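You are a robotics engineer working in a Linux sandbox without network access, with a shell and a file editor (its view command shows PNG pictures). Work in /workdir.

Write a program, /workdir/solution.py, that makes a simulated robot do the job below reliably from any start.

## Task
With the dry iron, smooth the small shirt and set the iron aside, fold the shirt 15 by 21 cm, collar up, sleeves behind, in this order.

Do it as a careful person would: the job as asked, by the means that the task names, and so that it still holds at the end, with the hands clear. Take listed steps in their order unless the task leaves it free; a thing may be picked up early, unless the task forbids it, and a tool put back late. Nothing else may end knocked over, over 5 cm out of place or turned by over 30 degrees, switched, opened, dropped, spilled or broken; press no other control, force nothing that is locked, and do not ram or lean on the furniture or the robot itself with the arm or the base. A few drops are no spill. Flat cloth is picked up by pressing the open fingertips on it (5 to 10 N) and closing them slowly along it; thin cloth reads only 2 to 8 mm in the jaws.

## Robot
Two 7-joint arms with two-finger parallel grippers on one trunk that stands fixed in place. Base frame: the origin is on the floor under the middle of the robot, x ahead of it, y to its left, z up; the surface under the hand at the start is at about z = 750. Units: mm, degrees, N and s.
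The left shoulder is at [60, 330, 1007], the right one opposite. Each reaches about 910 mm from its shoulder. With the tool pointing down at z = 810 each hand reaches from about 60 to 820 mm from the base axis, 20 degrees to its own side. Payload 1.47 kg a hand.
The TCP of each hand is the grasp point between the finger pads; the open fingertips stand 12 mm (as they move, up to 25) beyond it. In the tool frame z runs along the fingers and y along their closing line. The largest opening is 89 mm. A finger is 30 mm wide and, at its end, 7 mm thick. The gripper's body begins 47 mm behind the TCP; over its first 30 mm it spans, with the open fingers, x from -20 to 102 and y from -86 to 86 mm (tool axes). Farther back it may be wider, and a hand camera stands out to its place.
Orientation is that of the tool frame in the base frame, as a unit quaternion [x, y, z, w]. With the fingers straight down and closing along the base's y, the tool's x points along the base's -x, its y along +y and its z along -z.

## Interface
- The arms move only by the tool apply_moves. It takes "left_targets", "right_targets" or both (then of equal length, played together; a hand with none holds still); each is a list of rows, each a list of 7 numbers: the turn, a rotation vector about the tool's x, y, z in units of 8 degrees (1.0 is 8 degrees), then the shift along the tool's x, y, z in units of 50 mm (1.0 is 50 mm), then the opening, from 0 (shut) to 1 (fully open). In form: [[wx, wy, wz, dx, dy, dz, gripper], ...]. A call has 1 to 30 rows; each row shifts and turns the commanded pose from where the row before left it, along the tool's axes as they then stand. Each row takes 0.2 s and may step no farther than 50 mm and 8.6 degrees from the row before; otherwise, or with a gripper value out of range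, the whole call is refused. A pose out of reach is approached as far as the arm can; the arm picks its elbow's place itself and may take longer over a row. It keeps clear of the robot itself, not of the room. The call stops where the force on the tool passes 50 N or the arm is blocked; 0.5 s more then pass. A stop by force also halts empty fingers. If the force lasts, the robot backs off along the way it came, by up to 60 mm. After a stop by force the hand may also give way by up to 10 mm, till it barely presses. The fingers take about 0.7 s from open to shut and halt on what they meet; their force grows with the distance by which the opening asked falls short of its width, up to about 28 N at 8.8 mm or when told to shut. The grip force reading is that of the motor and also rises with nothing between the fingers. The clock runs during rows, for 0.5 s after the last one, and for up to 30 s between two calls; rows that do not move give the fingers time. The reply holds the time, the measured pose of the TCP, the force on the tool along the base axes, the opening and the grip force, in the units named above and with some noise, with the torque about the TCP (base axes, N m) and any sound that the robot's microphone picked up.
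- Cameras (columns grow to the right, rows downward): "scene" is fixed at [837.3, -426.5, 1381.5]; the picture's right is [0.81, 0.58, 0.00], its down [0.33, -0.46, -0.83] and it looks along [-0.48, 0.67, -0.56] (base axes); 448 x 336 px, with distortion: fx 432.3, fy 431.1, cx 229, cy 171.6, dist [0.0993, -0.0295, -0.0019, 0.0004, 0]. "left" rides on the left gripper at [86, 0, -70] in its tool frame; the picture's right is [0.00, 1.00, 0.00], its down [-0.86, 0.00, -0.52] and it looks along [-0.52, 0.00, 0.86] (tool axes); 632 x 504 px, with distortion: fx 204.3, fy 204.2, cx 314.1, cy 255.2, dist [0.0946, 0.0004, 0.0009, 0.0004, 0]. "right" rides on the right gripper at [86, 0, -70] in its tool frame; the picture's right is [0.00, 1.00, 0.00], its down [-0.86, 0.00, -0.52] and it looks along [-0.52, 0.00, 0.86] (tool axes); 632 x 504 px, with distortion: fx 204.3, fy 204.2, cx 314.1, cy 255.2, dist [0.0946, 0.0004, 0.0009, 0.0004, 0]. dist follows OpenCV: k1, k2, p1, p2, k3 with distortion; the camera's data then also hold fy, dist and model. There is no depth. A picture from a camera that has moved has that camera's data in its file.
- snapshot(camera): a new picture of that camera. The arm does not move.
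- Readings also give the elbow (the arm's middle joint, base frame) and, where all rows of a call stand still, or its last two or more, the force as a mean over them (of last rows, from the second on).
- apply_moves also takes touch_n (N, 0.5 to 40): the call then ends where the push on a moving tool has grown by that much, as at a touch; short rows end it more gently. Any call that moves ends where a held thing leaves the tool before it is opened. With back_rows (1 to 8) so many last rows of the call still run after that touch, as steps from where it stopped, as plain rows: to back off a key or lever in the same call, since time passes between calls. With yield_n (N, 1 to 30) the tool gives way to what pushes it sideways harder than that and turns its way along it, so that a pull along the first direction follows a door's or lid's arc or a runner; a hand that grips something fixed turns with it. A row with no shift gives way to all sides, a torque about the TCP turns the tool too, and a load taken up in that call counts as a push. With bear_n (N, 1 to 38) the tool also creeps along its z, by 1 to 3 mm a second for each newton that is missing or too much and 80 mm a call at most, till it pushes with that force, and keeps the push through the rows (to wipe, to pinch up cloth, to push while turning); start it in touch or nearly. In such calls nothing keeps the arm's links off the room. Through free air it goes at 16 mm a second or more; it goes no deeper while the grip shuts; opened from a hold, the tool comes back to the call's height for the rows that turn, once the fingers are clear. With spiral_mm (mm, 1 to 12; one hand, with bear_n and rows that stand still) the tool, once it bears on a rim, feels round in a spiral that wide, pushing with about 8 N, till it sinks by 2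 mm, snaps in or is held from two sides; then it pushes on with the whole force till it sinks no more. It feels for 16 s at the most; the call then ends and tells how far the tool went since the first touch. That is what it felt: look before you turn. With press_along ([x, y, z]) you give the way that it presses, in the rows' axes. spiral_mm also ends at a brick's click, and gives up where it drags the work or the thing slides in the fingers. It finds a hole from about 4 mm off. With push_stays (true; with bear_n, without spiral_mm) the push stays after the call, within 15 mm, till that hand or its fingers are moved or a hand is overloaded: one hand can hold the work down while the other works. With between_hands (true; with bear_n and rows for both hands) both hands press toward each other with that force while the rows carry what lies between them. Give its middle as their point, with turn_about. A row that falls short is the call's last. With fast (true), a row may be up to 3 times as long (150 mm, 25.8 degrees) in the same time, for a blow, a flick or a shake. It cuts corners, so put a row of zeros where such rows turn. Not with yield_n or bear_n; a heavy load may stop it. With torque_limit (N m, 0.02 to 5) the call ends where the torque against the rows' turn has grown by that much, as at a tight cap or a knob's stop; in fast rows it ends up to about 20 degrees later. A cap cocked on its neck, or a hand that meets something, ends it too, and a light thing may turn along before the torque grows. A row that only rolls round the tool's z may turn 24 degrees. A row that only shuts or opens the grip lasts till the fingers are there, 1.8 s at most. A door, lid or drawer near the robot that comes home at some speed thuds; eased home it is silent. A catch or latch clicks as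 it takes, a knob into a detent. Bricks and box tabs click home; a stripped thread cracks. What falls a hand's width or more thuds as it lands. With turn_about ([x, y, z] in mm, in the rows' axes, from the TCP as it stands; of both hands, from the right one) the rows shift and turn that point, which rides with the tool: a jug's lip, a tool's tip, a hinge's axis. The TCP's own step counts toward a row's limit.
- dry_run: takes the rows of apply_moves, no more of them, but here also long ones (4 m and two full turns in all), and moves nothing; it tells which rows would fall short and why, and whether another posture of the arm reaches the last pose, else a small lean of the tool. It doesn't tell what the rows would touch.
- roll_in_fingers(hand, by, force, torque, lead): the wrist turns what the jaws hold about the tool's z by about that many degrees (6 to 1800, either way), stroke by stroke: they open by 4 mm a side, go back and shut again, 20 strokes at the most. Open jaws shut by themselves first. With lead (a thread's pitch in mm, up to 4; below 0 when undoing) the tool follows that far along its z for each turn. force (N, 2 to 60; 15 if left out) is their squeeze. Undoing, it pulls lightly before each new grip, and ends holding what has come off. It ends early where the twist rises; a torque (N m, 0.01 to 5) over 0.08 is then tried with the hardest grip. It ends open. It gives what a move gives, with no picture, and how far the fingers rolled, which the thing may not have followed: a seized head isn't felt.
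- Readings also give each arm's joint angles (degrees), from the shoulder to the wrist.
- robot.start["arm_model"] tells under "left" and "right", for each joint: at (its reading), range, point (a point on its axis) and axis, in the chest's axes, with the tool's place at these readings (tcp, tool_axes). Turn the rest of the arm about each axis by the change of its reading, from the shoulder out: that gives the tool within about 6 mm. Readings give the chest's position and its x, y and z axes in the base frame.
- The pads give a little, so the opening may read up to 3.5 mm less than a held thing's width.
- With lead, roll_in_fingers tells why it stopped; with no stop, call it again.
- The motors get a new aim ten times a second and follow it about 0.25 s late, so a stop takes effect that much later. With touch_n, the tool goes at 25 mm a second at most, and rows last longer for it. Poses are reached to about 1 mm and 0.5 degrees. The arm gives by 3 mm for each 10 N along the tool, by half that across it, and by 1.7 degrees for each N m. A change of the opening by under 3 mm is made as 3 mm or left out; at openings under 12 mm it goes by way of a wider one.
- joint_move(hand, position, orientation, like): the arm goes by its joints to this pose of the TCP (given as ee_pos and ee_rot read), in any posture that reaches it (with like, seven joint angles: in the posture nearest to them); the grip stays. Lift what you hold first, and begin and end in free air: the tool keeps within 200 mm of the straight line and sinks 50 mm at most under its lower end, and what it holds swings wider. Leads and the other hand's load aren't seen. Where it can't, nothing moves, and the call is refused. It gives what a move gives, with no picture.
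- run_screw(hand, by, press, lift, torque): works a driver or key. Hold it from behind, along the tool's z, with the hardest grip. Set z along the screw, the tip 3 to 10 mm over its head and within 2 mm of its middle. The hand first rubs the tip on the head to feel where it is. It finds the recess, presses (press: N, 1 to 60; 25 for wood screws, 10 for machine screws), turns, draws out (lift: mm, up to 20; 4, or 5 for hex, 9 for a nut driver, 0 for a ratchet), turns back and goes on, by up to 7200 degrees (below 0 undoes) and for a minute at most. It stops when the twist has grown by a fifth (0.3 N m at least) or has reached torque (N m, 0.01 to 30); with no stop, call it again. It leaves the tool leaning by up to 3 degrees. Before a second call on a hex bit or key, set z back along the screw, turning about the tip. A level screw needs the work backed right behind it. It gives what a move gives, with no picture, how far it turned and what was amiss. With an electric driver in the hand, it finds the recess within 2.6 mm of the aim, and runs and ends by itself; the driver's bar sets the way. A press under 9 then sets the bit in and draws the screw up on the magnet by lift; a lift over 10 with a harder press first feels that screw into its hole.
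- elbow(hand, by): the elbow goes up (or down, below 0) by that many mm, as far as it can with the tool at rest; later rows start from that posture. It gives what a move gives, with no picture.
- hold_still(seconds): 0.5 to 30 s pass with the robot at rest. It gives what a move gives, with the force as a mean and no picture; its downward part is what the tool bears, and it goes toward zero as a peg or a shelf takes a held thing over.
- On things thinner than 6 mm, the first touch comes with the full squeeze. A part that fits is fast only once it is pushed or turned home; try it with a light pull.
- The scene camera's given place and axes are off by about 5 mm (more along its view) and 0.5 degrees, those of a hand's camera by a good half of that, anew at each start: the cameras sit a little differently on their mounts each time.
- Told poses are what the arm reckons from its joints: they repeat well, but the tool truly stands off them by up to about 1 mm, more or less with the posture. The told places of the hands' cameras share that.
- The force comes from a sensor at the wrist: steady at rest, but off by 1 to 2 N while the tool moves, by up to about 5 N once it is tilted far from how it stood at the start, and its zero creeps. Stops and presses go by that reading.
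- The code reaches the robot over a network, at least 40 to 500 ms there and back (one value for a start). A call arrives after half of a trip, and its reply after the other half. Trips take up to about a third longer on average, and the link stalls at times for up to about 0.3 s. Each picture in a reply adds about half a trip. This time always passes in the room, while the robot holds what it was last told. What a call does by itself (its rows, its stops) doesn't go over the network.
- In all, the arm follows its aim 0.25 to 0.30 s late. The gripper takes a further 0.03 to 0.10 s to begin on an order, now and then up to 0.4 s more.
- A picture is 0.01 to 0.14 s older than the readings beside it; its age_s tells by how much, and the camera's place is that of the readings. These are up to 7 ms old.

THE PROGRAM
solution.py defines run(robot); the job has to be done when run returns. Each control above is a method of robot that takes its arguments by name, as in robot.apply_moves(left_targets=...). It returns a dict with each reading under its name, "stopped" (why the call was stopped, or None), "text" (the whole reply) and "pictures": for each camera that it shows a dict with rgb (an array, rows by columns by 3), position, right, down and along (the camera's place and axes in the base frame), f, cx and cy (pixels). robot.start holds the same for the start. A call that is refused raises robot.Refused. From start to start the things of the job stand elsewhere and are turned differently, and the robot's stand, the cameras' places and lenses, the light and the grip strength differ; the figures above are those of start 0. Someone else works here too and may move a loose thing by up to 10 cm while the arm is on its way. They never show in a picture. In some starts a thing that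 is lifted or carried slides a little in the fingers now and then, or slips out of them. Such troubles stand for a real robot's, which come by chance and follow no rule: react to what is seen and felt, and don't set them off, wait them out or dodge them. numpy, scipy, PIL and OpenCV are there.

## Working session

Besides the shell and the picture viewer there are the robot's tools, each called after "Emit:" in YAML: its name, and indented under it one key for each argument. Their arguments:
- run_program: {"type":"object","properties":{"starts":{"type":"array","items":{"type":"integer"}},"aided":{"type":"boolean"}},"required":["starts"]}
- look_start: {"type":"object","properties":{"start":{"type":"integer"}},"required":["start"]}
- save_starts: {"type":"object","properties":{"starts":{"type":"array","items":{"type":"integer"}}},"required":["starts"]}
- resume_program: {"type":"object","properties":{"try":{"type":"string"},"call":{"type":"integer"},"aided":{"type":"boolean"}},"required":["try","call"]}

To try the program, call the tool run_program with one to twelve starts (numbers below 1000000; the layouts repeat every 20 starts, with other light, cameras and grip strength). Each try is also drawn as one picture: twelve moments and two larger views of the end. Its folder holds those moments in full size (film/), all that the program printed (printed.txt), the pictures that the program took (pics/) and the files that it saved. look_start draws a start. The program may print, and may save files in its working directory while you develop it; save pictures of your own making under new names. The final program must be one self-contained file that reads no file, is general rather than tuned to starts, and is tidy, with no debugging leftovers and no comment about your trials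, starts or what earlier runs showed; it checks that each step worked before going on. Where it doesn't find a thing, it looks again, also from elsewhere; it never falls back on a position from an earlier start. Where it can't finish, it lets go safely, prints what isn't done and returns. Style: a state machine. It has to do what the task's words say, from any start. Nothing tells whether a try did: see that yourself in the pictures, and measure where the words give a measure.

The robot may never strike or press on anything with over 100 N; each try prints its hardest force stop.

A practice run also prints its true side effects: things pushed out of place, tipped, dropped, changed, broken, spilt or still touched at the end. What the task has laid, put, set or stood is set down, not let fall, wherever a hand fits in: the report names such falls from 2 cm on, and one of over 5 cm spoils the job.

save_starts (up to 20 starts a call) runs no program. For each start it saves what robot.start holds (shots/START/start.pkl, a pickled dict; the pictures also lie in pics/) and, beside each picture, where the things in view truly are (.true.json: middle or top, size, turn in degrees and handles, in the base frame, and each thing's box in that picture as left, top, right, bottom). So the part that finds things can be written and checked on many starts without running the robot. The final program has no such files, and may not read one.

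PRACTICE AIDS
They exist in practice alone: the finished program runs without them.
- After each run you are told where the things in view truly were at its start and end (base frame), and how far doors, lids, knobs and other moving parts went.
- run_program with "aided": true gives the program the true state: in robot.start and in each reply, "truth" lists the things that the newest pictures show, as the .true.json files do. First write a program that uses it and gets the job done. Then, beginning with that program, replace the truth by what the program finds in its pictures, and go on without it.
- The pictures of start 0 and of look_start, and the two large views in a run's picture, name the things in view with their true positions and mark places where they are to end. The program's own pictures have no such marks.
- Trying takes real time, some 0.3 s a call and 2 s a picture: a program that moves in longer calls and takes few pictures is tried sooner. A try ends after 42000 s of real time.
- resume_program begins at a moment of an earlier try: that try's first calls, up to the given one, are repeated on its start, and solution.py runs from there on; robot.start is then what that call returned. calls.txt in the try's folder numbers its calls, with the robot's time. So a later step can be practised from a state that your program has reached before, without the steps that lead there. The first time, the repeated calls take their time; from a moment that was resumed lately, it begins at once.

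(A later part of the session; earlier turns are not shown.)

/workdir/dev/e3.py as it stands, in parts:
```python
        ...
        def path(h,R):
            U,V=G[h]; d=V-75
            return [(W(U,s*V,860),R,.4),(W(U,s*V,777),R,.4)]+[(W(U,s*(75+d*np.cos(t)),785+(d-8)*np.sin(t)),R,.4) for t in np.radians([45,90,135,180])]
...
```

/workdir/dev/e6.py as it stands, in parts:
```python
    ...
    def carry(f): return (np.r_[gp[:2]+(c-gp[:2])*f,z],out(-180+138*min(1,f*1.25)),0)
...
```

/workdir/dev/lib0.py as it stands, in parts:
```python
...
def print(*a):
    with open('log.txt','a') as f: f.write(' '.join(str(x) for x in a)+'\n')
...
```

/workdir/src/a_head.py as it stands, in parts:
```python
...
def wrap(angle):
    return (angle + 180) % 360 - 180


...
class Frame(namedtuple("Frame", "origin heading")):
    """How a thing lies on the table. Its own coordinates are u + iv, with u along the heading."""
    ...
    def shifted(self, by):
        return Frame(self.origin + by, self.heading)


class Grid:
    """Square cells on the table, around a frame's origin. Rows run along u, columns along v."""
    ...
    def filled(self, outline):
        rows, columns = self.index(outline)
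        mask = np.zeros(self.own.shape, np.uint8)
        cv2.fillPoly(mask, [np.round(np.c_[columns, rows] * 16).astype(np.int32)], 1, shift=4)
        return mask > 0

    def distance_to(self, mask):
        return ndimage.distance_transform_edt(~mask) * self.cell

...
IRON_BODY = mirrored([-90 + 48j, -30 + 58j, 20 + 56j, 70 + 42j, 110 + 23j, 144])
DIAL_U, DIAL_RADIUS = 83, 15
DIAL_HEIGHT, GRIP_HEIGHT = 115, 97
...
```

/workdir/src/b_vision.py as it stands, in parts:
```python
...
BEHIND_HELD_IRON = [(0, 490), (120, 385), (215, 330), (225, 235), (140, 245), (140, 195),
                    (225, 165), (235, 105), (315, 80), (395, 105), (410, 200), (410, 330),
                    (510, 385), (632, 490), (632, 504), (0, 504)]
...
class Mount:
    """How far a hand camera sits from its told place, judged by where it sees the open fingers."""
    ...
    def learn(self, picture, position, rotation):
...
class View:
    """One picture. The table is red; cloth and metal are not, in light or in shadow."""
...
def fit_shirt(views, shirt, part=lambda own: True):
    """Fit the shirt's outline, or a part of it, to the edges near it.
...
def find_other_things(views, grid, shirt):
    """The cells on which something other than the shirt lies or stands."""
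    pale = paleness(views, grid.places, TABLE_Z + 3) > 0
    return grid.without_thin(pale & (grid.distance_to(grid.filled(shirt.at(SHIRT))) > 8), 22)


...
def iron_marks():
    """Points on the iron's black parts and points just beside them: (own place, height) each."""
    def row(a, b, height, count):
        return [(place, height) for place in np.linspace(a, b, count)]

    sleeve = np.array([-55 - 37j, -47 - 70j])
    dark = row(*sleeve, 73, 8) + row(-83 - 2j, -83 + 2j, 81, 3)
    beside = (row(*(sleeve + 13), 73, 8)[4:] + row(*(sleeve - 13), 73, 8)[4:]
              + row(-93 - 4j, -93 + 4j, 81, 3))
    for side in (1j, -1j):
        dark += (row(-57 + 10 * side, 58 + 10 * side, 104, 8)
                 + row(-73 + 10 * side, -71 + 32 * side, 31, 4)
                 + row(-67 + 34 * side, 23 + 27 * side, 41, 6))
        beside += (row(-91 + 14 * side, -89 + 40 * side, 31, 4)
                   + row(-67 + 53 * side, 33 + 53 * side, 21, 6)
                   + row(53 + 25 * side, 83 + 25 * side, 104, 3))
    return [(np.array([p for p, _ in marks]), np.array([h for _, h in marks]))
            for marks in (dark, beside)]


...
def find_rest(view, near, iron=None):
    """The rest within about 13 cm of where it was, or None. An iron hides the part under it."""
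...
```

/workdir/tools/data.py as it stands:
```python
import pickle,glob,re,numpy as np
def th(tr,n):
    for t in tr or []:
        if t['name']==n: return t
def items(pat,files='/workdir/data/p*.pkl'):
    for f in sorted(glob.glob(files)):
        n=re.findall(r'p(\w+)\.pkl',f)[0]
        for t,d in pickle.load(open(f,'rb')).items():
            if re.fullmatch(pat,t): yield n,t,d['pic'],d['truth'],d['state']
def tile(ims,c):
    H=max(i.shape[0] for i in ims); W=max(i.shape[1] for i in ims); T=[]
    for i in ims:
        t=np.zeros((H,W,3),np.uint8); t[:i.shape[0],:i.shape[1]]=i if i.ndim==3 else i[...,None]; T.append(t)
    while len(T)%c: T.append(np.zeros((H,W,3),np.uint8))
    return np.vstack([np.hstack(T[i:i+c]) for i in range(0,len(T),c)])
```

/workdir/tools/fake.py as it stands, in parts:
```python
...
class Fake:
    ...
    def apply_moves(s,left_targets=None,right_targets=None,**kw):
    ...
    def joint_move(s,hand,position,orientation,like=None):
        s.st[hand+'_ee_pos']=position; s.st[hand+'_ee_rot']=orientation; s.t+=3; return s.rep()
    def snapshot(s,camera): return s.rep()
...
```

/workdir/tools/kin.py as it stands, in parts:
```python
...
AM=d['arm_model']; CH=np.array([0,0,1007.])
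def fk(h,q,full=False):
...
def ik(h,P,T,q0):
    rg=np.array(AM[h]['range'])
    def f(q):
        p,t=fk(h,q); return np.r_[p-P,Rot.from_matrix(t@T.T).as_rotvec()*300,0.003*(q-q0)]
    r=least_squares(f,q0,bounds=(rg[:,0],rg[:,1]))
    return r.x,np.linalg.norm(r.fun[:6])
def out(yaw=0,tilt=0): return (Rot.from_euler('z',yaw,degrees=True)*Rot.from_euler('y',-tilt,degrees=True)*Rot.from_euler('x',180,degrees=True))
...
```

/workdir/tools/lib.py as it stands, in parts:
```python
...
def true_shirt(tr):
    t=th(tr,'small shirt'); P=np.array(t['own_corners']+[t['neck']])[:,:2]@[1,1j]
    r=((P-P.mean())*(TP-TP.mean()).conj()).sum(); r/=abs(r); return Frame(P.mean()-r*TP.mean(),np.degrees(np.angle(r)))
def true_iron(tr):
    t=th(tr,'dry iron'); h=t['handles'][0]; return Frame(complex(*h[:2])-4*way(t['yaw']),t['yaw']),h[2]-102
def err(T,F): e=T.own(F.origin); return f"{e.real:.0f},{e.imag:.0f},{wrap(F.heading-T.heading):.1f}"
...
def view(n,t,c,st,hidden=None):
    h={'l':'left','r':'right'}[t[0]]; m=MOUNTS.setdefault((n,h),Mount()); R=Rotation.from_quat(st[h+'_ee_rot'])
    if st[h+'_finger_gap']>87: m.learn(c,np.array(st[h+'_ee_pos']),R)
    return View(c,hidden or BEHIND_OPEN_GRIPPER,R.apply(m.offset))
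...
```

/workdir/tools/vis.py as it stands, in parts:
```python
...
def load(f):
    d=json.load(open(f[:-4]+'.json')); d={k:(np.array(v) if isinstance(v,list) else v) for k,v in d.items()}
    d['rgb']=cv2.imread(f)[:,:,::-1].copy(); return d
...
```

View /workdir/out/a.png

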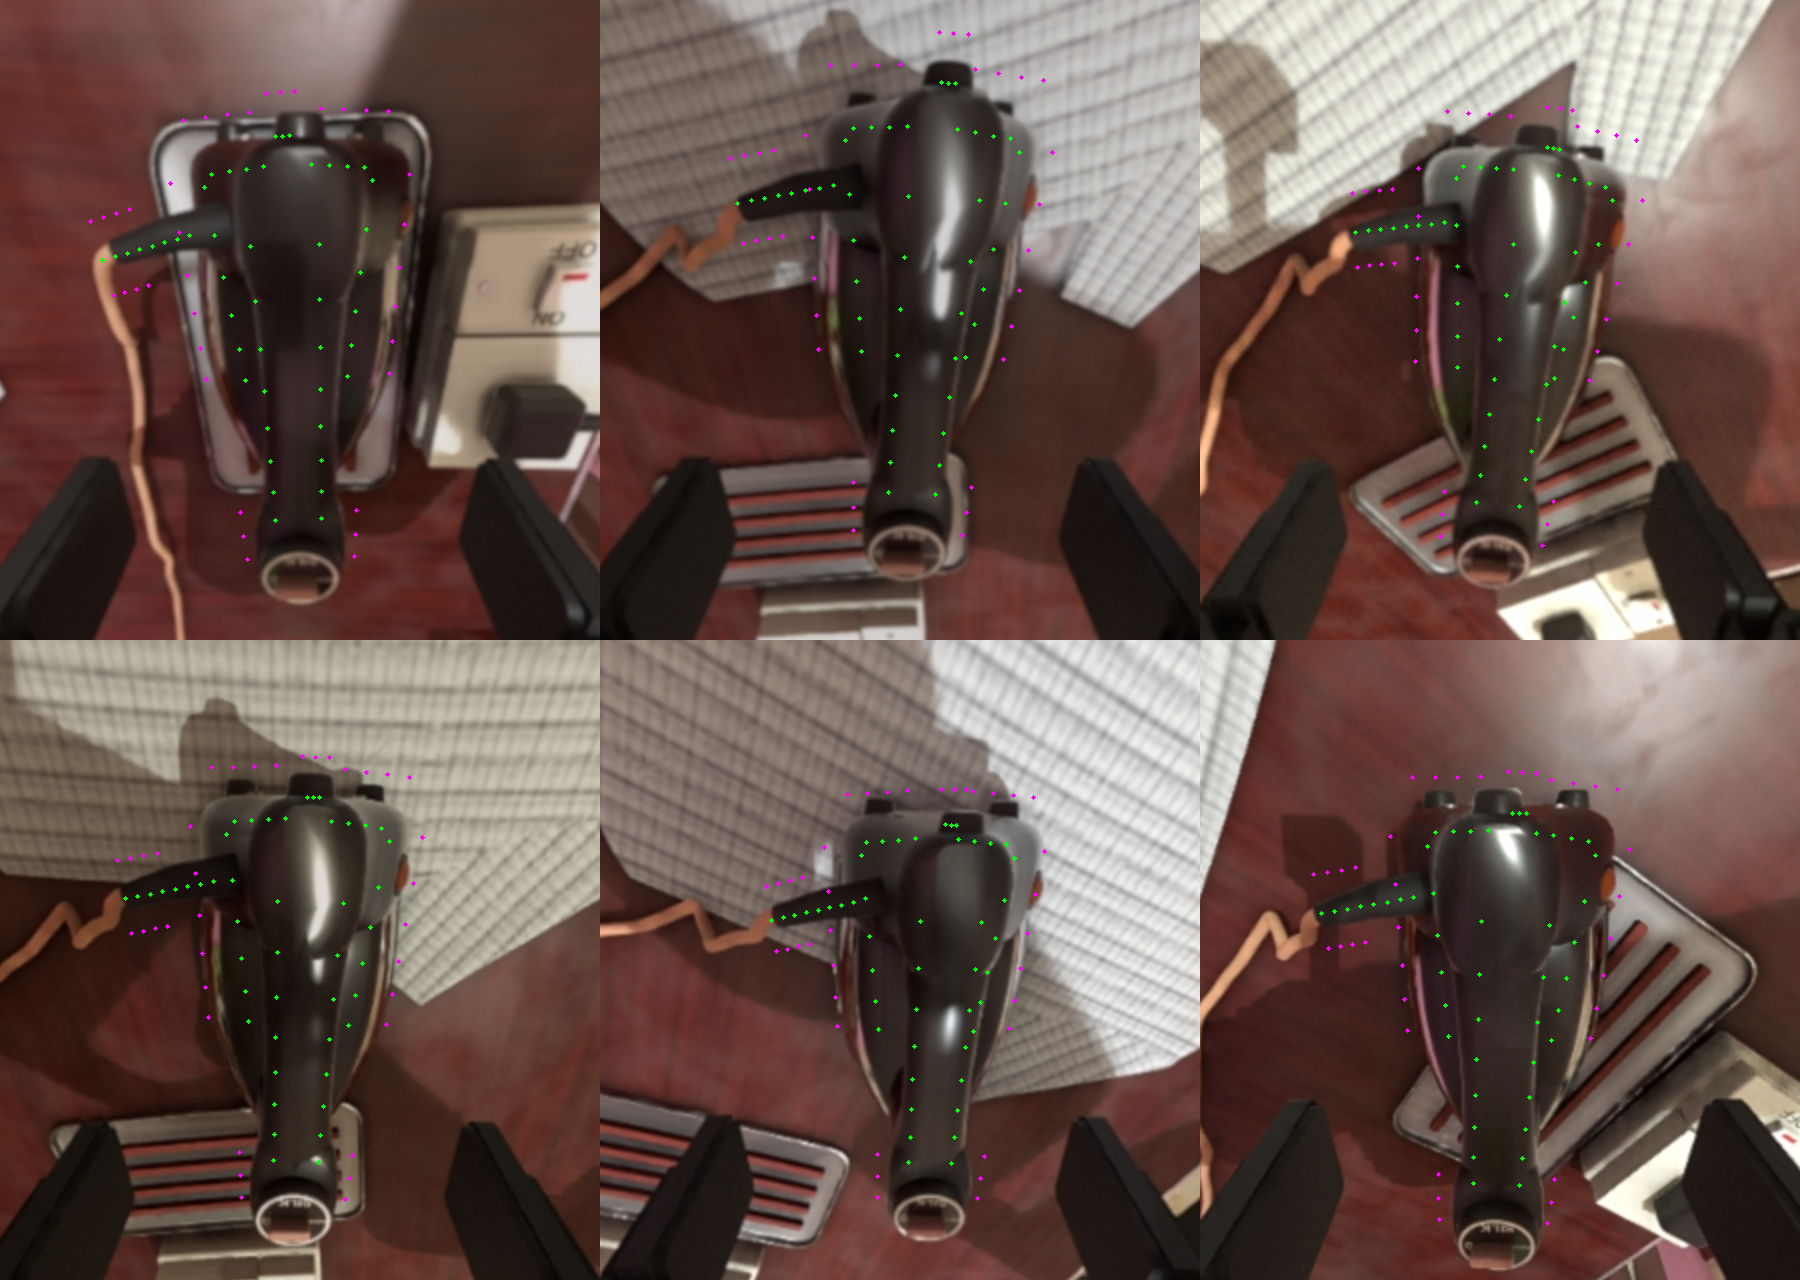

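```bash
cd /workdir; python3 - <<'E'
import re
p='src/b_vision.py'; s=open(p).read()
s=s.replace("DBG = []\n","").replace("; DBG.append(best)","")
s=s.replace("sleeve = np.array([-52 - 35j, -44 - 68j]) + SD","sleeve = np.array([-55 - 37j, -47 - 70j])")
s=s.replace("SH, 8","73, 8")
open(p,'w').write(s)
p='src/a_head.py'; s=open(p).read()
s=s.replace("DIAL_U, DIAL_RADIUS = 82, 15","DIAL_U, DIAL_RADIUS = 83, 15")
open(p,'w').write(s)
E
cat > /tmp/a.py <<'E'
exec(open('/workdir/tools/lib.py').read())
for n,t,c,tr,st in items('l_(survey|over|hover60|restA|restB|touch|up|carry.*|drop)'):
    held=st['left_finger_gap']<40
    v=view(n,t,c,st,BEHIND_HELD_IRON if held else None)
    r=th(tr,'iron rest')
    if r is None: continue
    T=Frame(complex(*r['centre'][:2])-28,0)
    I,z=true_iron(tr)
    F=find_rest(v,T.shifted(40+30j),None if held or t=='l_drop' else I)
    o=f"{n} {t} rest {err(T,F) if F else None} yaw{r['yaw']}"
    if held and th(tr,'small shirt'):
        S=true_shirt(tr); G,sh=fit_shirt([v],Frame(S.origin+8-6j,S.heading+2)); o+=f"  shirt {err(S,G)} {sh:.2f}"
    if n in('200','205','211','218'): print(o)
E
time python3 /tmp/a.py
```

```text
200 l_survey rest 2,-2,3.0 yaw-88.0
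200 l_over rest 0,-2,3.0 yaw-88.0
200 l_hover60 rest None yaw-88.0
200 l_carry0.25 rest None yaw-88.0  shirt -7,7,2.0 0.00
200 l_carry0.5 rest None yaw-88.0  shirt -7,7,2.0 0.00
200 l_carry0.75 rest 4,-4,3.0 yaw-88.0  shirt -7,7,2.0 0.00
200 l_carry1.0 rest 2,-6,3.0 yaw-88.0  shirt 0,2,-0.5 0.99
200 l_touch rest None yaw-88.0  shirt -7,7,2.0 0.00
200 l_up rest 2,-6,3.0 yaw-88.0  shirt -1,1,-0.4 0.99
200 l_restA rest 2,-2,3.0 yaw-88.0  shirt -7,7,2.0 0.00
200 l_restB rest 0,-4,3.0 yaw-88.0  shirt -7,7,2.0 0.00
200 l_drop rest 2,-2,3.0 yaw-88.0
205 l_survey rest 2,0,0.0 yaw-88.0
205 l_over rest -2,-2,3.0 yaw-88.0
211 l_survey rest 0,2,0.0 yaw-88.0
211 l_over rest -2,0,3.0 yaw-88.0
211 l_hover60 rest 2,-4,0.0 yaw-88.0
211 l_carry0.25 rest None yaw-88.0  shirt -8,6,2.0 0.00
211 l_carry0.5 rest None yaw-88.0  shirt -8,6,2.0 0.00
211 l_carry0.75 rest 6,2,3.0 yaw-88.0  shirt -8,6,2.0 0.00
211 l_carry1.0 rest None yaw-88.0  shirt -2,-1,-0.2 0.99
211 l_touch rest None yaw-88.0  shirt -8,6,2.0 0.00
211 l_up rest None yaw-88.0  shirt -2,-1,-0.3 0.99
211 l_restA rest 2,2,3.0 yaw-88.0  shirt -8,6,2.0 0.00
211 l_restB rest 0,0,0.0 yaw-88.0  shirt -8,6,2.0 0.00
211 l_drop rest 0,-6,0.0 yaw-88.0
218 l_survey rest 0,-2,3.0 yaw-88.0
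218 l_over rest 0,-2,3.0 yaw-88.0
real	0m19.045s
user	0m18.862s
sys	0m0.312s
```

```bash
cd /workdir; cat > /tmp/a.py <<'E'
import sys; sys.path.insert(0,'/workdir/tools')
from kin import *
np.set_printoptions(precision=0,suppress=True)
print(AM['right']['range'])
for j4 in (120,140,150,158,165,170):
    P,T,pts=fk('right',np.array([0,20,0,j4,0,50,0.]),True); w=P-237*T[:,2]; print(j4,np.linalg.norm(w-[60,-330,1002]).round())
for P in ([243,-153,779],[176,-153,784],[200,-203,784],[150,-100,784],[230,-250,784],[260,-330,784]):
    q,e=ik('right',np.array(P,float),out(-90,0).as_matrix(),np.array([40,20,0,130,0,30,120.])); print(P,q,round(e))
import glob,json
S={}
for d in sorted(glob.glob('/workdir/shots/*'),key=lambda d:int(d.split('/')[-1])):
    n=int(d.split('/')[-1]); tr={t['name']:t for f in glob.glob(d+'/pics/*.true.json') for t in json.load(open(f))['things']}
    if n<20: print(n,tr['small shirt']['centre'][:2],end='; ')
    c=np.array(tr['small shirt']['centre'])
    for k,t in tr.items(): S.setdefault(k,[]).append((np.array(t['centre'])-c*[1,1,0],t.get('size'),t.get('foot_top_z')))
print()
for k,v in S.items(): print(k,len(v),np.median([a[0] for a in v],0),v[0][1:])
E
python3 /tmp/a.py; grep -c . runs/008_start39/printed.txt; grep -E "F\[" runs/008_start39/log.txt | cut -c1-70 | sed -n 6,18p;  grep -E "F\[" runs/008_start14/log.txt | cut -c1-130 | sed -n 6,18p
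```

```text
[[-175.0, 175.0], [-116.0, 118.0], [-175.0, 175.0], [-3.0, 181.0], [-175.0, 175.0], [-95.0, 178.0], [-175.0, 175.0]]
120 503.0
140 408.0
150 357.0
158 315.0
165 279.0
170 252.0
[243, -153, 779] [ 41. -18.   4. 172.   3.  25. 132.] 0
[176, -153, 784] [ 51. -31.   9. 180.   9.  31. 141.] 0
[200, -203, 784] [ 74. -51. -55. 181. -55.  51. 165.] 0
[150, -100, 784] [ 56. -21.  16. 173.  13.  28. 150.] 0
[230, -250, 784] [ 58. -53. -57. 181. -57.  52. 149.] 0
[260, -330, 784] [ 20. -38. -34. 181. -35.  38. 111.] 0
0 [498.0, -21.0]; 1 [504.0, -70.0]; 2 [448.0, -120.0]; 3 [598.0, -20.0]; 4 [548.0, -71.0]; 5 [654.0, -120.0]; 6 [648.0, 30.0]; 7 [598.0, -20.0]; 8 [548.0, 30.0]; 9 [547.0, -71.0]; 10 [598.0, -21.0]; 11 [548.0, -170.0]; 12 [598.0, -20.0]; 13 [504.0, -120.0]; 14 [598.0, -120.0]; 15 [604.0, 31.0]; 16 [548.0, -170.0]; 17 [598.0, 30.0]; 18 [654.0, 29.0]; 19 [504.0, -20.0]; 
dry iron 27 [120. 370. 816.] ([230.0, 115.0, 113.0], [759.0, 872.0])
small shirt 27 [  0.   0. 752.] (None, None)
socket switch 22 [ 70. 492. 797.] (None, None)
heat dial of the iron 21 [168. 372. 876.] (None, None)
iron plug 19 [137. 492. 800.] ([38.0, 36.0, 41.0], [779.0, 820.0])
iron rest 20 [120. 370. 755.] ([135.0, 235.0, 10.0], [750.0, 759.0])
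plastic hanger 2 [ 269.  678. 1147.] ([370.0, 7.0, 208.0], [1043.0, 1251.0])
handkerchief 6 [ 122. -356.  751.] (None, None)
0
touch t23.6 [499, -20, 851] F[0.4, 0.3, -6.5] T[-0.03, -0.04, -0.05] g
175 0 t24.8 [500, -21, 850] F[-0.5, 1.5, 2.7] T[0.07, 0.07, -0.06] gap
60 0 t27.0 [384, -29, 850] F[2.7, 0.4, -0.7] T[0.02, -0.01, -0.06] gap
60 90 t29.0 [378, 61, 850] F[1.0, -1.0, -0.1] T[-0.13, 0.01, -0.05] ga
220 90 t31.9 [537, 73, 850] F[-1.5, 0.5, 0.4] T[-0.03, -0.04, -0.02] g
220 140 t33.4 [534, 122, 850] F[0.5, -1.0, -0.7] T[-0.04, -0.12, -0.04
200 0 t36.1 [525, -19, 847] F[0.2, 1.4, -2.8] T[0.05, 0.11, -0.04] gap
200 -110 t38.3 [535, -129, 846] F[0.5, 2.6, 4.9] T[0.1, 0.12, -0.05] g
50 -100 t41.2 [387, -130, 846] F[5.8, 2.1, 5.4] T[0.01, 0.03, -0.06] g
60 0 t43.3 [380, -33, 846] F[0.6, -1.8, 4.3] T[-0.08, 0.03, -0.03] gap
175 0 t45.7 [498, -19, 846] F[-2.2, 0.5, 5.7] T[0.03, -0.03, -0.01] ga
up t77.6 [498, -16, 883] F[0.3, 0.2, -9.3] T[-0.06, -0.04, -0.03] gap2
back t84.8 [590, 356, 886] F[0.9, 0.1, -9.0] T[0.02, 0.0, 0.1] gap28.1
touch t26.4 [601, -120, 851] F[0.6, -0.1, -6.6] T[-0.02, -0.03, -0.04] gap28.0 j7=7 iron h[598.0, -118.0, 854.0] yaw140.0 tilt0
175 0 t27.9 [602, -121, 850] F[0.1, 0.2, -2.9] T[-0.04, -0.07, -0.05] gap28.0 j7=7 iron h[599.0, -118.0, 854.0] yaw140.0 tilt0
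175 0 t29.5 [601, -120, 853] F[1.6, -1.0, 1.8] T[0.14, 0.09, -0.04] gap28.0 j7=18 iron h[599.0, -118.0, 854.0] yaw140.0 tilt0
60 0 t31.9 [715, -138, 853] F[-0.2, 0.4, -2.5] T[0.12, 0.08, -0.02] gap28.0 j7=4 iron h[713.0, -136.0, 854.0] yaw140.0 tilt0
60 -80 t34.1 [708, -192, 852] F[0.5, 1.9, 3.8] T[0.03, 0.13, -0.05] gap28.0 j7=4 iron h[705.0, -191.0, 854.0] yaw140.0 tilt1
200 -110 t35.1 [708, -193, 852] F[0.6, 1.7, 3.5] T[0.05, 0.11, -0.04] gap28.0 j7=3 iron h[705.0, -191.0, 854.0] yaw140.0 tilt1
200 100 t36.6 [708, -193, 852] F[0.7, 1.7, 3.2] T[0.04, 0.11, -0.04] gap28.0 j7=3 iron h[705.0, -191.0, 854.0] yaw140.0 tilt1
60 100 t39.6 [730, -43, 851] F[0.8, -2.2, 3.8] T[-0.03, -0.01, -0.01] gap28.0 j7=-2 iron h[728.0, -41.0, 853.0] yaw140.0 tilt0
175 0 t42.8 [604, -117, 852] F[3.1, 0.4, 4.2] T[0.03, 0.01, -0.06] gap28.0 j7=17 iron h[602.0, -115.0, 854.0] yaw140.0 tilt0
175 0 t44.9 [599, -119, 845] F[1.8, 0.8, -1.0] T[0.0, 0.03, -0.03] gap28.0 j7=6 iron h[598.0, -119.0, 854.0] yaw140.0 tilt1
up t46.5 [598, -120, 888] F[1.0, 0.4, -9.7] T[-0.03, 0.01, -0.04] gap28.0 j7=5 iron h[598.0, -119.0, 896.0] yaw140.0 tilt2
back t54.3 [689, 252, 890] F[0.8, 0.1, -9.1] T[0.04, 0.01, 0.08] gap28.0 j7=-156 iron h[689.0, 252.0, 896.0] yaw0.0 tilt6
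down t57.2 [689, 252, 853] F[1.5, -0.4, -7.2] T[0.06, 0.07, 0.1] gap28.0 j7=-155 iron h[689.0, 252.0, 861.0] yaw0.0 tilt0
```

```bash
cd /workdir; cat > src/c_arms.py <<'E'


# ---------------------------------------------------------------- moving

HANDS = ("left", "right")
SHOULDERS = {"left": 60 + 330j, "right": 60 - 330j}
SHOULDER_Z, WRIST_REACH, WRIST_TO_TCP = 1002, 716, 237
WIDE_OPEN = 89
FINGERTIP = 24  # beyond the TCP, once the fingers are half shut
TRAVEL_Z = 950


class Trouble(Exception):
    """A step did not go as planned."""


def fingers_down(yaw, tilt=0):
    """The camera is on the side of `yaw`, and `tilt` swings the fingertips toward that side."""
    return Rotation.from_euler("ZYX", [yaw, -tilt, 180], degrees=True)


def in_reach(hand, position, rotation):
    wrist = position - rotation.apply([0, 0, WRIST_TO_TCP])
    return np.linalg.norm(wrist - xyz(SHOULDERS[hand], SHOULDER_Z), axis=-1) <= WRIST_REACH


class Pose(namedtuple("Pose", "position rotation gap")):
    """Where the TCP is, how the tool is turned and how far the fingers are asked to open."""

    @classmethod
    def at(cls, place, z, yaw, tilt=0, gap=WIDE_OPEN):
        return cls(xyz(place, z), fingers_down(yaw, tilt), gap)

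    @classmethod
    def of_tips(cls, place, height, rotation, gap):
        """The pose that has the fingertips at this height above the table."""
        return cls(xyz(place, TABLE_Z + height) - rotation.apply([0, 0, FINGERTIP]), rotation, gap)

    @property
    def place(self):
        return complex(*self.position[:2])

    @property
    def yaw(self):
        x, y, _ = self.rotation.apply([1, 0, 0])
        return np.degrees(np.arctan2(y, x))

    def raised(self, by):
        return self._replace(position=self.position + [0, 0, by])

    def at_height(self, z):
        return self.raised(z - self.position[2])

    def with_gap(self, gap):
        return self._replace(gap=gap)

    def turn_to(self, other):
        return (self.rotation.inv() * other.rotation).as_rotvec(degrees=True)

    def toward(self, other, share):
        turn = Rotation.from_rotvec(self.turn_to(other) * share, degrees=True)
        return Pose(self.position + (other.position - self.position) * share,
                    self.rotation * turn, self.gap + (other.gap - self.gap) * share)

    def rows_to(self, other, speed):
        """How many rows of 0.2 s the straight way takes."""
        return int(1 + max(np.linalg.norm(other.position - self.position) / (0.2 * speed),
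                           np.linalg.norm(self.turn_to(other)) / 7.5))

    def row_to(self, other):
        shift = self.rotation.inv().apply(other.position - self.position)
        return np.r_[self.turn_to(other) / 8, shift / 50,
                     np.clip(other.gap / WIDE_OPEN, 0, 1)].tolist()


class Arms:
    """The robot's controls in terms of poses. A move that fails raises Trouble."""

    def __init__(self, robot):
        self.robot, self.reading = robot, robot.start
        self.asked_gaps = dict.fromkeys(HANDS, WIDE_OPEN)
        self.mounts = {hand: Mount() for hand in HANDS}

    def pose(self, hand):
        return Pose(np.array(self.reading[f"{hand}_ee_pos"]),
                    Rotation.from_quat(self.reading[f"{hand}_ee_rot"]), self.asked_gaps[hand])

    def gap(self, hand):
        return self.reading[f"{hand}_finger_gap"]

    def load(self, hand):
        return -self.reading[f"{hand}_force"][2]

    def follow(self, paths, speed=220, **options):
        """Take the hands together along their lists of poses. Tells whether a touch ended it."""
        hands = list(paths)
        steps = [[self.pose(hand) for hand in hands]]
        for goals in zip(*paths.values()):
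            legs = list(zip(steps[-1], goals))
            count = max(start.rows_to(goal, speed) for start, goal in legs)
            steps += [[start.toward(goal, (i + 1) / count) for start, goal in legs]
                      for i in range(count)]
        for first in range(1, len(steps), 30):
            part = dict(zip(hands, zip(*steps[first:first + 30])))
            rows = {f"{hand}_targets": list(map(Pose.row_to, (self.pose(hand), *poses), poses))
                    for hand, poses in part.items()}
            try:
                self.reading = self.robot.apply_moves(**rows, **options)
            except self.robot.Refused as refusal:
                raise Trouble(f"a move was refused: {refusal}") from refusal
            self.asked_gaps.update({hand: poses[-1].gap for hand, poses in part.items()})
            stopped = self.reading["stopped"]
            if stopped and "touch_n" in options and "as was asked" in stopped:
                return True
            if stopped:
                raise Trouble(f"a move was stopped: {stopped}")
            for hand, poses in part.items():
                if np.linalg.norm(self.pose(hand).position - poses[-1].position) > 18:
                    raise Trouble(f"the {hand} hand fell short of its goal")
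        return False

    def go(self, hand, *poses, **options):
        return self.follow({hand: poses}, **options)

    def swing(self, hand, goal, elbow_out=0):
        """Go by the joints, high above the table, into a posture that is far from their limits."""
        side = 1 if hand == "right" else -1
        bearing = np.angle(goal.place - SHOULDERS[hand], deg=True)
        roll = (goal.yaw + 260) % 360 - 260 - bearing
        posture = [side * bearing - 20 - elbow_out, 35, 30 + elbow_out, 100, -25 - elbow_out / 2,
                   55, float(np.clip(12 - side * roll, -170, 170))]
        try:
            self.reading = self.robot.joint_move(hand=hand, position=goal.position.tolist(),
                                                 orientation=goal.rotation.as_quat().tolist(),
                                                 like=posture)
        except self.robot.Refused:
            self.go(hand, goal)
        if self.reading["stopped"]:
            raise Trouble(f"a move was stopped: {self.reading['stopped']}")

    def look(self, hand, hidden=BEHIND_OPEN_GRIPPER):
        self.reading = self.robot.snapshot(camera=hand)
        picture, pose, mount = self.reading["pictures"][hand], self.pose(hand), self.mounts[hand]
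        if self.gap(hand) > WIDE_OPEN - 2:
            mount.learn(picture, pose.position, pose.rotation)
        return View(picture, hidden, pose.rotation.apply(mount.offset))


# ---------------------------------------------------------------- planning

IRONING_HEADING = 138  # keeps the cord behind the iron and the wrist clear of its limits
IRONING_Z = TABLE_Z + 2 + GRIP_HEIGHT
CARRY_Z = REST_TOP + 30 + GRIP_HEIGHT
NEAR, FAR = -1, 1
PINCH_GAP = 46

# Where a side is pinched, and by how much that place is laid down short of its mirror image.
Pinch = namedtuple("Pinch", "u v slack")
SIDE_PINCHES = {"left": Pinch(-153, 122, 0), "right": Pinch(61, 184, 6)}
FOLD_BULGE = 5


def all_in_reach(hand, poses):
    return all(in_reach(hand, pose.position, pose.rotation) for pose in poses)


def first_in_reach(hand, path_for, choices):
    """The first choice whose path the hand can follow."""
    for choice in choices:
        if all_in_reach(hand, path_for(choice)):
            return choice
    raise Trouble(f"the shirt is out of the {hand} hand's reach")


def working_place(views, shirt, table_edge):
    """The nearest place where the shirt can turn freely; the collar is to point to the right."""
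    grid = Grid(Frame(shirt.origin, 0), 420, 420, 4)
    taken = find_other_things(views, grid, shirt) | (grid.places.real < table_edge - 8)
    lack = np.maximum(SHIRT_RADIUS + 14 - grid.distance_to(taken), 0)
    return Frame(grid.places.flat[np.argmin(10 * lack + abs(grid.own))], -90)


def turning_paths(shirt, goal):
    """Two hands rest on the cloth, slide it to the goal and then turn it there."""
    turn = wrap(goal.heading - shirt.heading)
    stages = [(shirt.origin, -turn / 2)] * 2 + [
        (goal.origin, yaw) for yaw in np.linspace(-turn / 2, turn / 2, 2 + int(abs(turn) / 6))]
    paths = {}
    for hand, side in zip(HANDS, (1, -1)):
        def path_for(angle):
            return [Pose.of_tips(centre + 128 * way(yaw + side * angle), 2.5, fingers_down(yaw), 36)
                    for centre, yaw in stages]
        paths[hand] = path_for(first_in_reach(hand, path_for, range(110, 141, 5)))
    return paths


def holding(iron, z, tilt=0, gap=0):
    """The left hand at the iron's handle, with its camera over the heel."""
    return Pose.at(iron.origin, z, iron.heading - 180, tilt, gap)


def carrying_path(start, goal):
    """The iron is carried low; it turns early, so that its nose swings clear of the socket."""
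    turn = (goal.heading + 90) % 360 - (start.heading + 90) % 360
    return [holding(Frame(start.origin + (goal.origin - start.origin) * share,
                          start.heading + turn * min(1, 1.2 * share)), CARRY_Z)
            for share in np.arange(1, 7) / 6]


def ironing_plan(views, shirt):
    """Rings from the shirt's middle outward: the hand's tilt, and the places for the handle.

    The handle stays over the cloth, and the iron off the standing collar and other things.
    """
    grid = Grid(shirt, 400, 400, 4)
    keep_off = grid.distance_to(grid.filled(shirt.at(COLLAR))
                                | find_other_things(views, grid, shirt)) < 6
    body = Grid(Frame(0, shirt.heading), 150, 150, grid.cell).filled(
        Frame(0, IRONING_HEADING).at(IRON_BODY))
    free = ((cv2.dilate(keep_off.astype(np.uint8), body.astype(np.uint8)) == 0)
            & (grid.distance_to(~grid.filled(shirt.at(SHIRT))) > 30))
    for tilt in (0, 10, 20, 30):
        usable = free & in_reach("left", xyz(grid.places, IRONING_Z),
                                 fingers_down(IRONING_HEADING - 180, tilt))
        if usable.sum() == free.sum():
            break
    depth = grid.distance_to(~usable)
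    if depth.max() < 45:
        raise Trouble("there is no room to iron the shirt")
    path = [grid.places.flat[depth.argmax()]]
    for level in np.arange(0, depth.max() - 10, 45)[::-1]:
        rings, _ = cv2.findContours((depth > level).astype(np.uint8), cv2.RETR_EXTERNAL,
                                    cv2.CHAIN_APPROX_NONE)
        columns, rows = cv2.approxPolyDP(max(rings, key=len), 1, True)[:, 0].T
        ring = grid.places[rows, columns]
        ring = np.roll(ring, -np.argmin(abs(ring - path[-1])))
        path += [*ring, ring[0]]
    return tilt, path + path[:1]


class SideFold:
    """One hand's part in folding a side of the shirt over the line |v| = `line`."""

    def __init__(self, hand, shirt, side, pinch, line):
        self.shirt, self.side, self.pinch, self.line = shirt, side, pinch, line

        def pose_for(tilt):
            self.rotation = fingers_down(shirt.heading, tilt)
            self.lift = 15 * abs(np.sin(np.radians(tilt)))
            return [self.tips(pinch.v + PINCH_GAP / 2, 20, PINCH_GAP)]
        first_in_reach(hand, pose_for, range(0, -21 if hand == "right" else 21,
                                             -4 if hand == "right" else 4))

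    def tips(self, v, height, gap, drag=0):
        place = self.shirt.at(complex(self.pinch.u, self.side * (v + drag)))
        return Pose.of_tips(place, height + self.lift, self.rotation, gap)

    def closing(self):
        """The inner finger stays; the outer one sweeps the cloth's edge up against it."""
        v, half = self.pinch.v, PINCH_GAP / 2
        return [self.tips(v + half, 2, PINCH_GAP)] * 2 + [
            self.tips(v + max(0, gap / 2 - half / 4), 2, gap) for gap in (39, 32, 25, 18, 11, 0)]

    def carrying(self, drag):
        """Pull the whole shirt outward by `drag`, then lay the side over in an arc."""
        radius = self.pinch.v - self.line
        return [self.tips(self.pinch.v, 10, 0, drag)] * (drag > 0) + [
            self.tips(self.line + radius * np.cos(np.pi * share) + self.pinch.slack * share,
                      5 + 0.85 * radius * np.sin(np.pi * share) + 10 * share, 0, drag)
            for share in np.arange(1, 13) / 12]

    def leaving(self, drag):
        end = 2 * self.line - self.pinch.v + self.pinch.slack
        return [self.tips(end - onward, 15 + up, 27, drag)
                for onward, up in ((1, 0), (2, 1), (9, 10), (17, 30), (17, 60))]


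class HalfFold:
    """The left hand carries the collar over to the hem, so that the front comes on top."""

    COLLAR_U, FOLD_U, LEAN = 196, SHIRT[0].real + PACKET_LENGTH - 10, 45

    def __init__(self, shirt):
        self.shirt = shirt

        def path_for(tilt):
            self.rotation = fingers_down(shirt.heading + 90, tilt)
            self.lift = 15 * np.sin(np.radians(tilt))
            return [self.tips(self.COLLAR_U, 40, 0, 0), *self.carrying()]
        first_in_reach("left", path_for, range(0, 41, 5))

    def tips(self, u, height, share, gap):
        axis = xyz(way(self.shirt.heading - 90), 0)
        lean = Rotation.from_rotvec(axis * self.LEAN * share, degrees=True)
        return Pose.of_tips(self.shirt.at(u), height + self.lift, lean * self.rotation, gap)

    def closing(self):
        return [self.tips(self.COLLAR_U, 9, 0, gap) for gap in (PINCH_GAP, 38, 30, 22, 14, 0)]

    def carrying(self):
        radius = self.COLLAR_U - self.FOLD_U
        return [self.tips(self.FOLD_U + radius * np.cos(np.pi * share) + 14 * share,
                          9 + 0.85 * radius * np.sin(np.pi * share) + 18 * share, share, 0)
                for share in np.arange(1, 19) / 18]

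    def leaving(self):
        end = 2 * self.FOLD_U - self.COLLAR_U + 14
        return [self.tips(end - onward, 27 + up, 1, 36)
                for onward, up in ((1, 0), (2, 1), (15, 8), (30, 25), (40, 55), (45, 95))]
E
python3 - <<'E'
import numpy as np
from scipy.spatial.transform import Rotation as R
a=R.from_euler("ZYX",[30,-20,180],degrees=True); b=R.from_euler('z',30,degrees=True)*R.from_euler('y',-20,degrees=True)*R.from_euler('x',180,degrees=True)
print((a.inv()*b).magnitude())
E
grep -h -i "asked" runs/00[89]*/log.txt | head -3; head -c 1500 runs/009_start200/calls.txt
```

```text
5.73509130977775e-17
1 3.2 s joint_move
2 7.9 s joint_move
3 8.0 s snapshot
4 8.2 s snapshot
5 9.5 s apply_moves
6 9.6 s snapshot
7 14.2 s joint_move
8 15.2 s apply_moves
9 15.3 s snapshot
10 19.2 s joint_move
11 19.4 s snapshot
12 20.8 s apply_moves
13 20.9 s snapshot
14 22.2 s apply_moves
15 23.8 s apply_moves
16 23.8 s snapshot
17 25.2 s apply_moves
18 27.2 s apply_moves
19 27.3 s snapshot
20 29.2 s apply_moves
21 29.3 s snapshot
22 31.2 s apply_moves
23 31.3 s snapshot
24 33.3 s apply_moves
25 33.3 s snapshot
26 34.6 s apply_moves
27 35.8 s apply_moves
28 35.9 s snapshot
29 37.2 s apply_moves
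30 39.6 s apply_moves
31 39.7 s snapshot
32 40.8 s apply_moves
33 43.1 s apply_moves
34 43.2 s snapshot
35 44.5 s apply_moves
36 44.6 s snapshot
37 46.8 s apply_moves
38 46.9 s snapshot
39 48.2 s apply_moves
40 48.2 s snapshot
41 51.0 s apply_moves
42 52.2 s apply_moves
43 53.5 s apply_moves
44 53.6 s snapshot
45 54.8 s apply_moves
46 54.9 s snapshot
47 55.0 s snapshot
```

```bash
cd /workdir; python3 - <<'E'
import sys; sys.path.insert(0,'tools')
from data import *
import cv2
ims=[c['rgb'] for n,t,c,tr,st in items('l_survey') if n in('211','214')]+[c['rgb'] for n,t,c,tr,st in items('r_survey') if n in('211',)]
ims+=[cv2.imread(f'shots/{n}/pics/000_left.png')[...,::-1] for n in (14,5,9)]
cv2.imwrite('out/a.png',tile(ims,3)[...,::-1])
E
```

```text
(no output)
```

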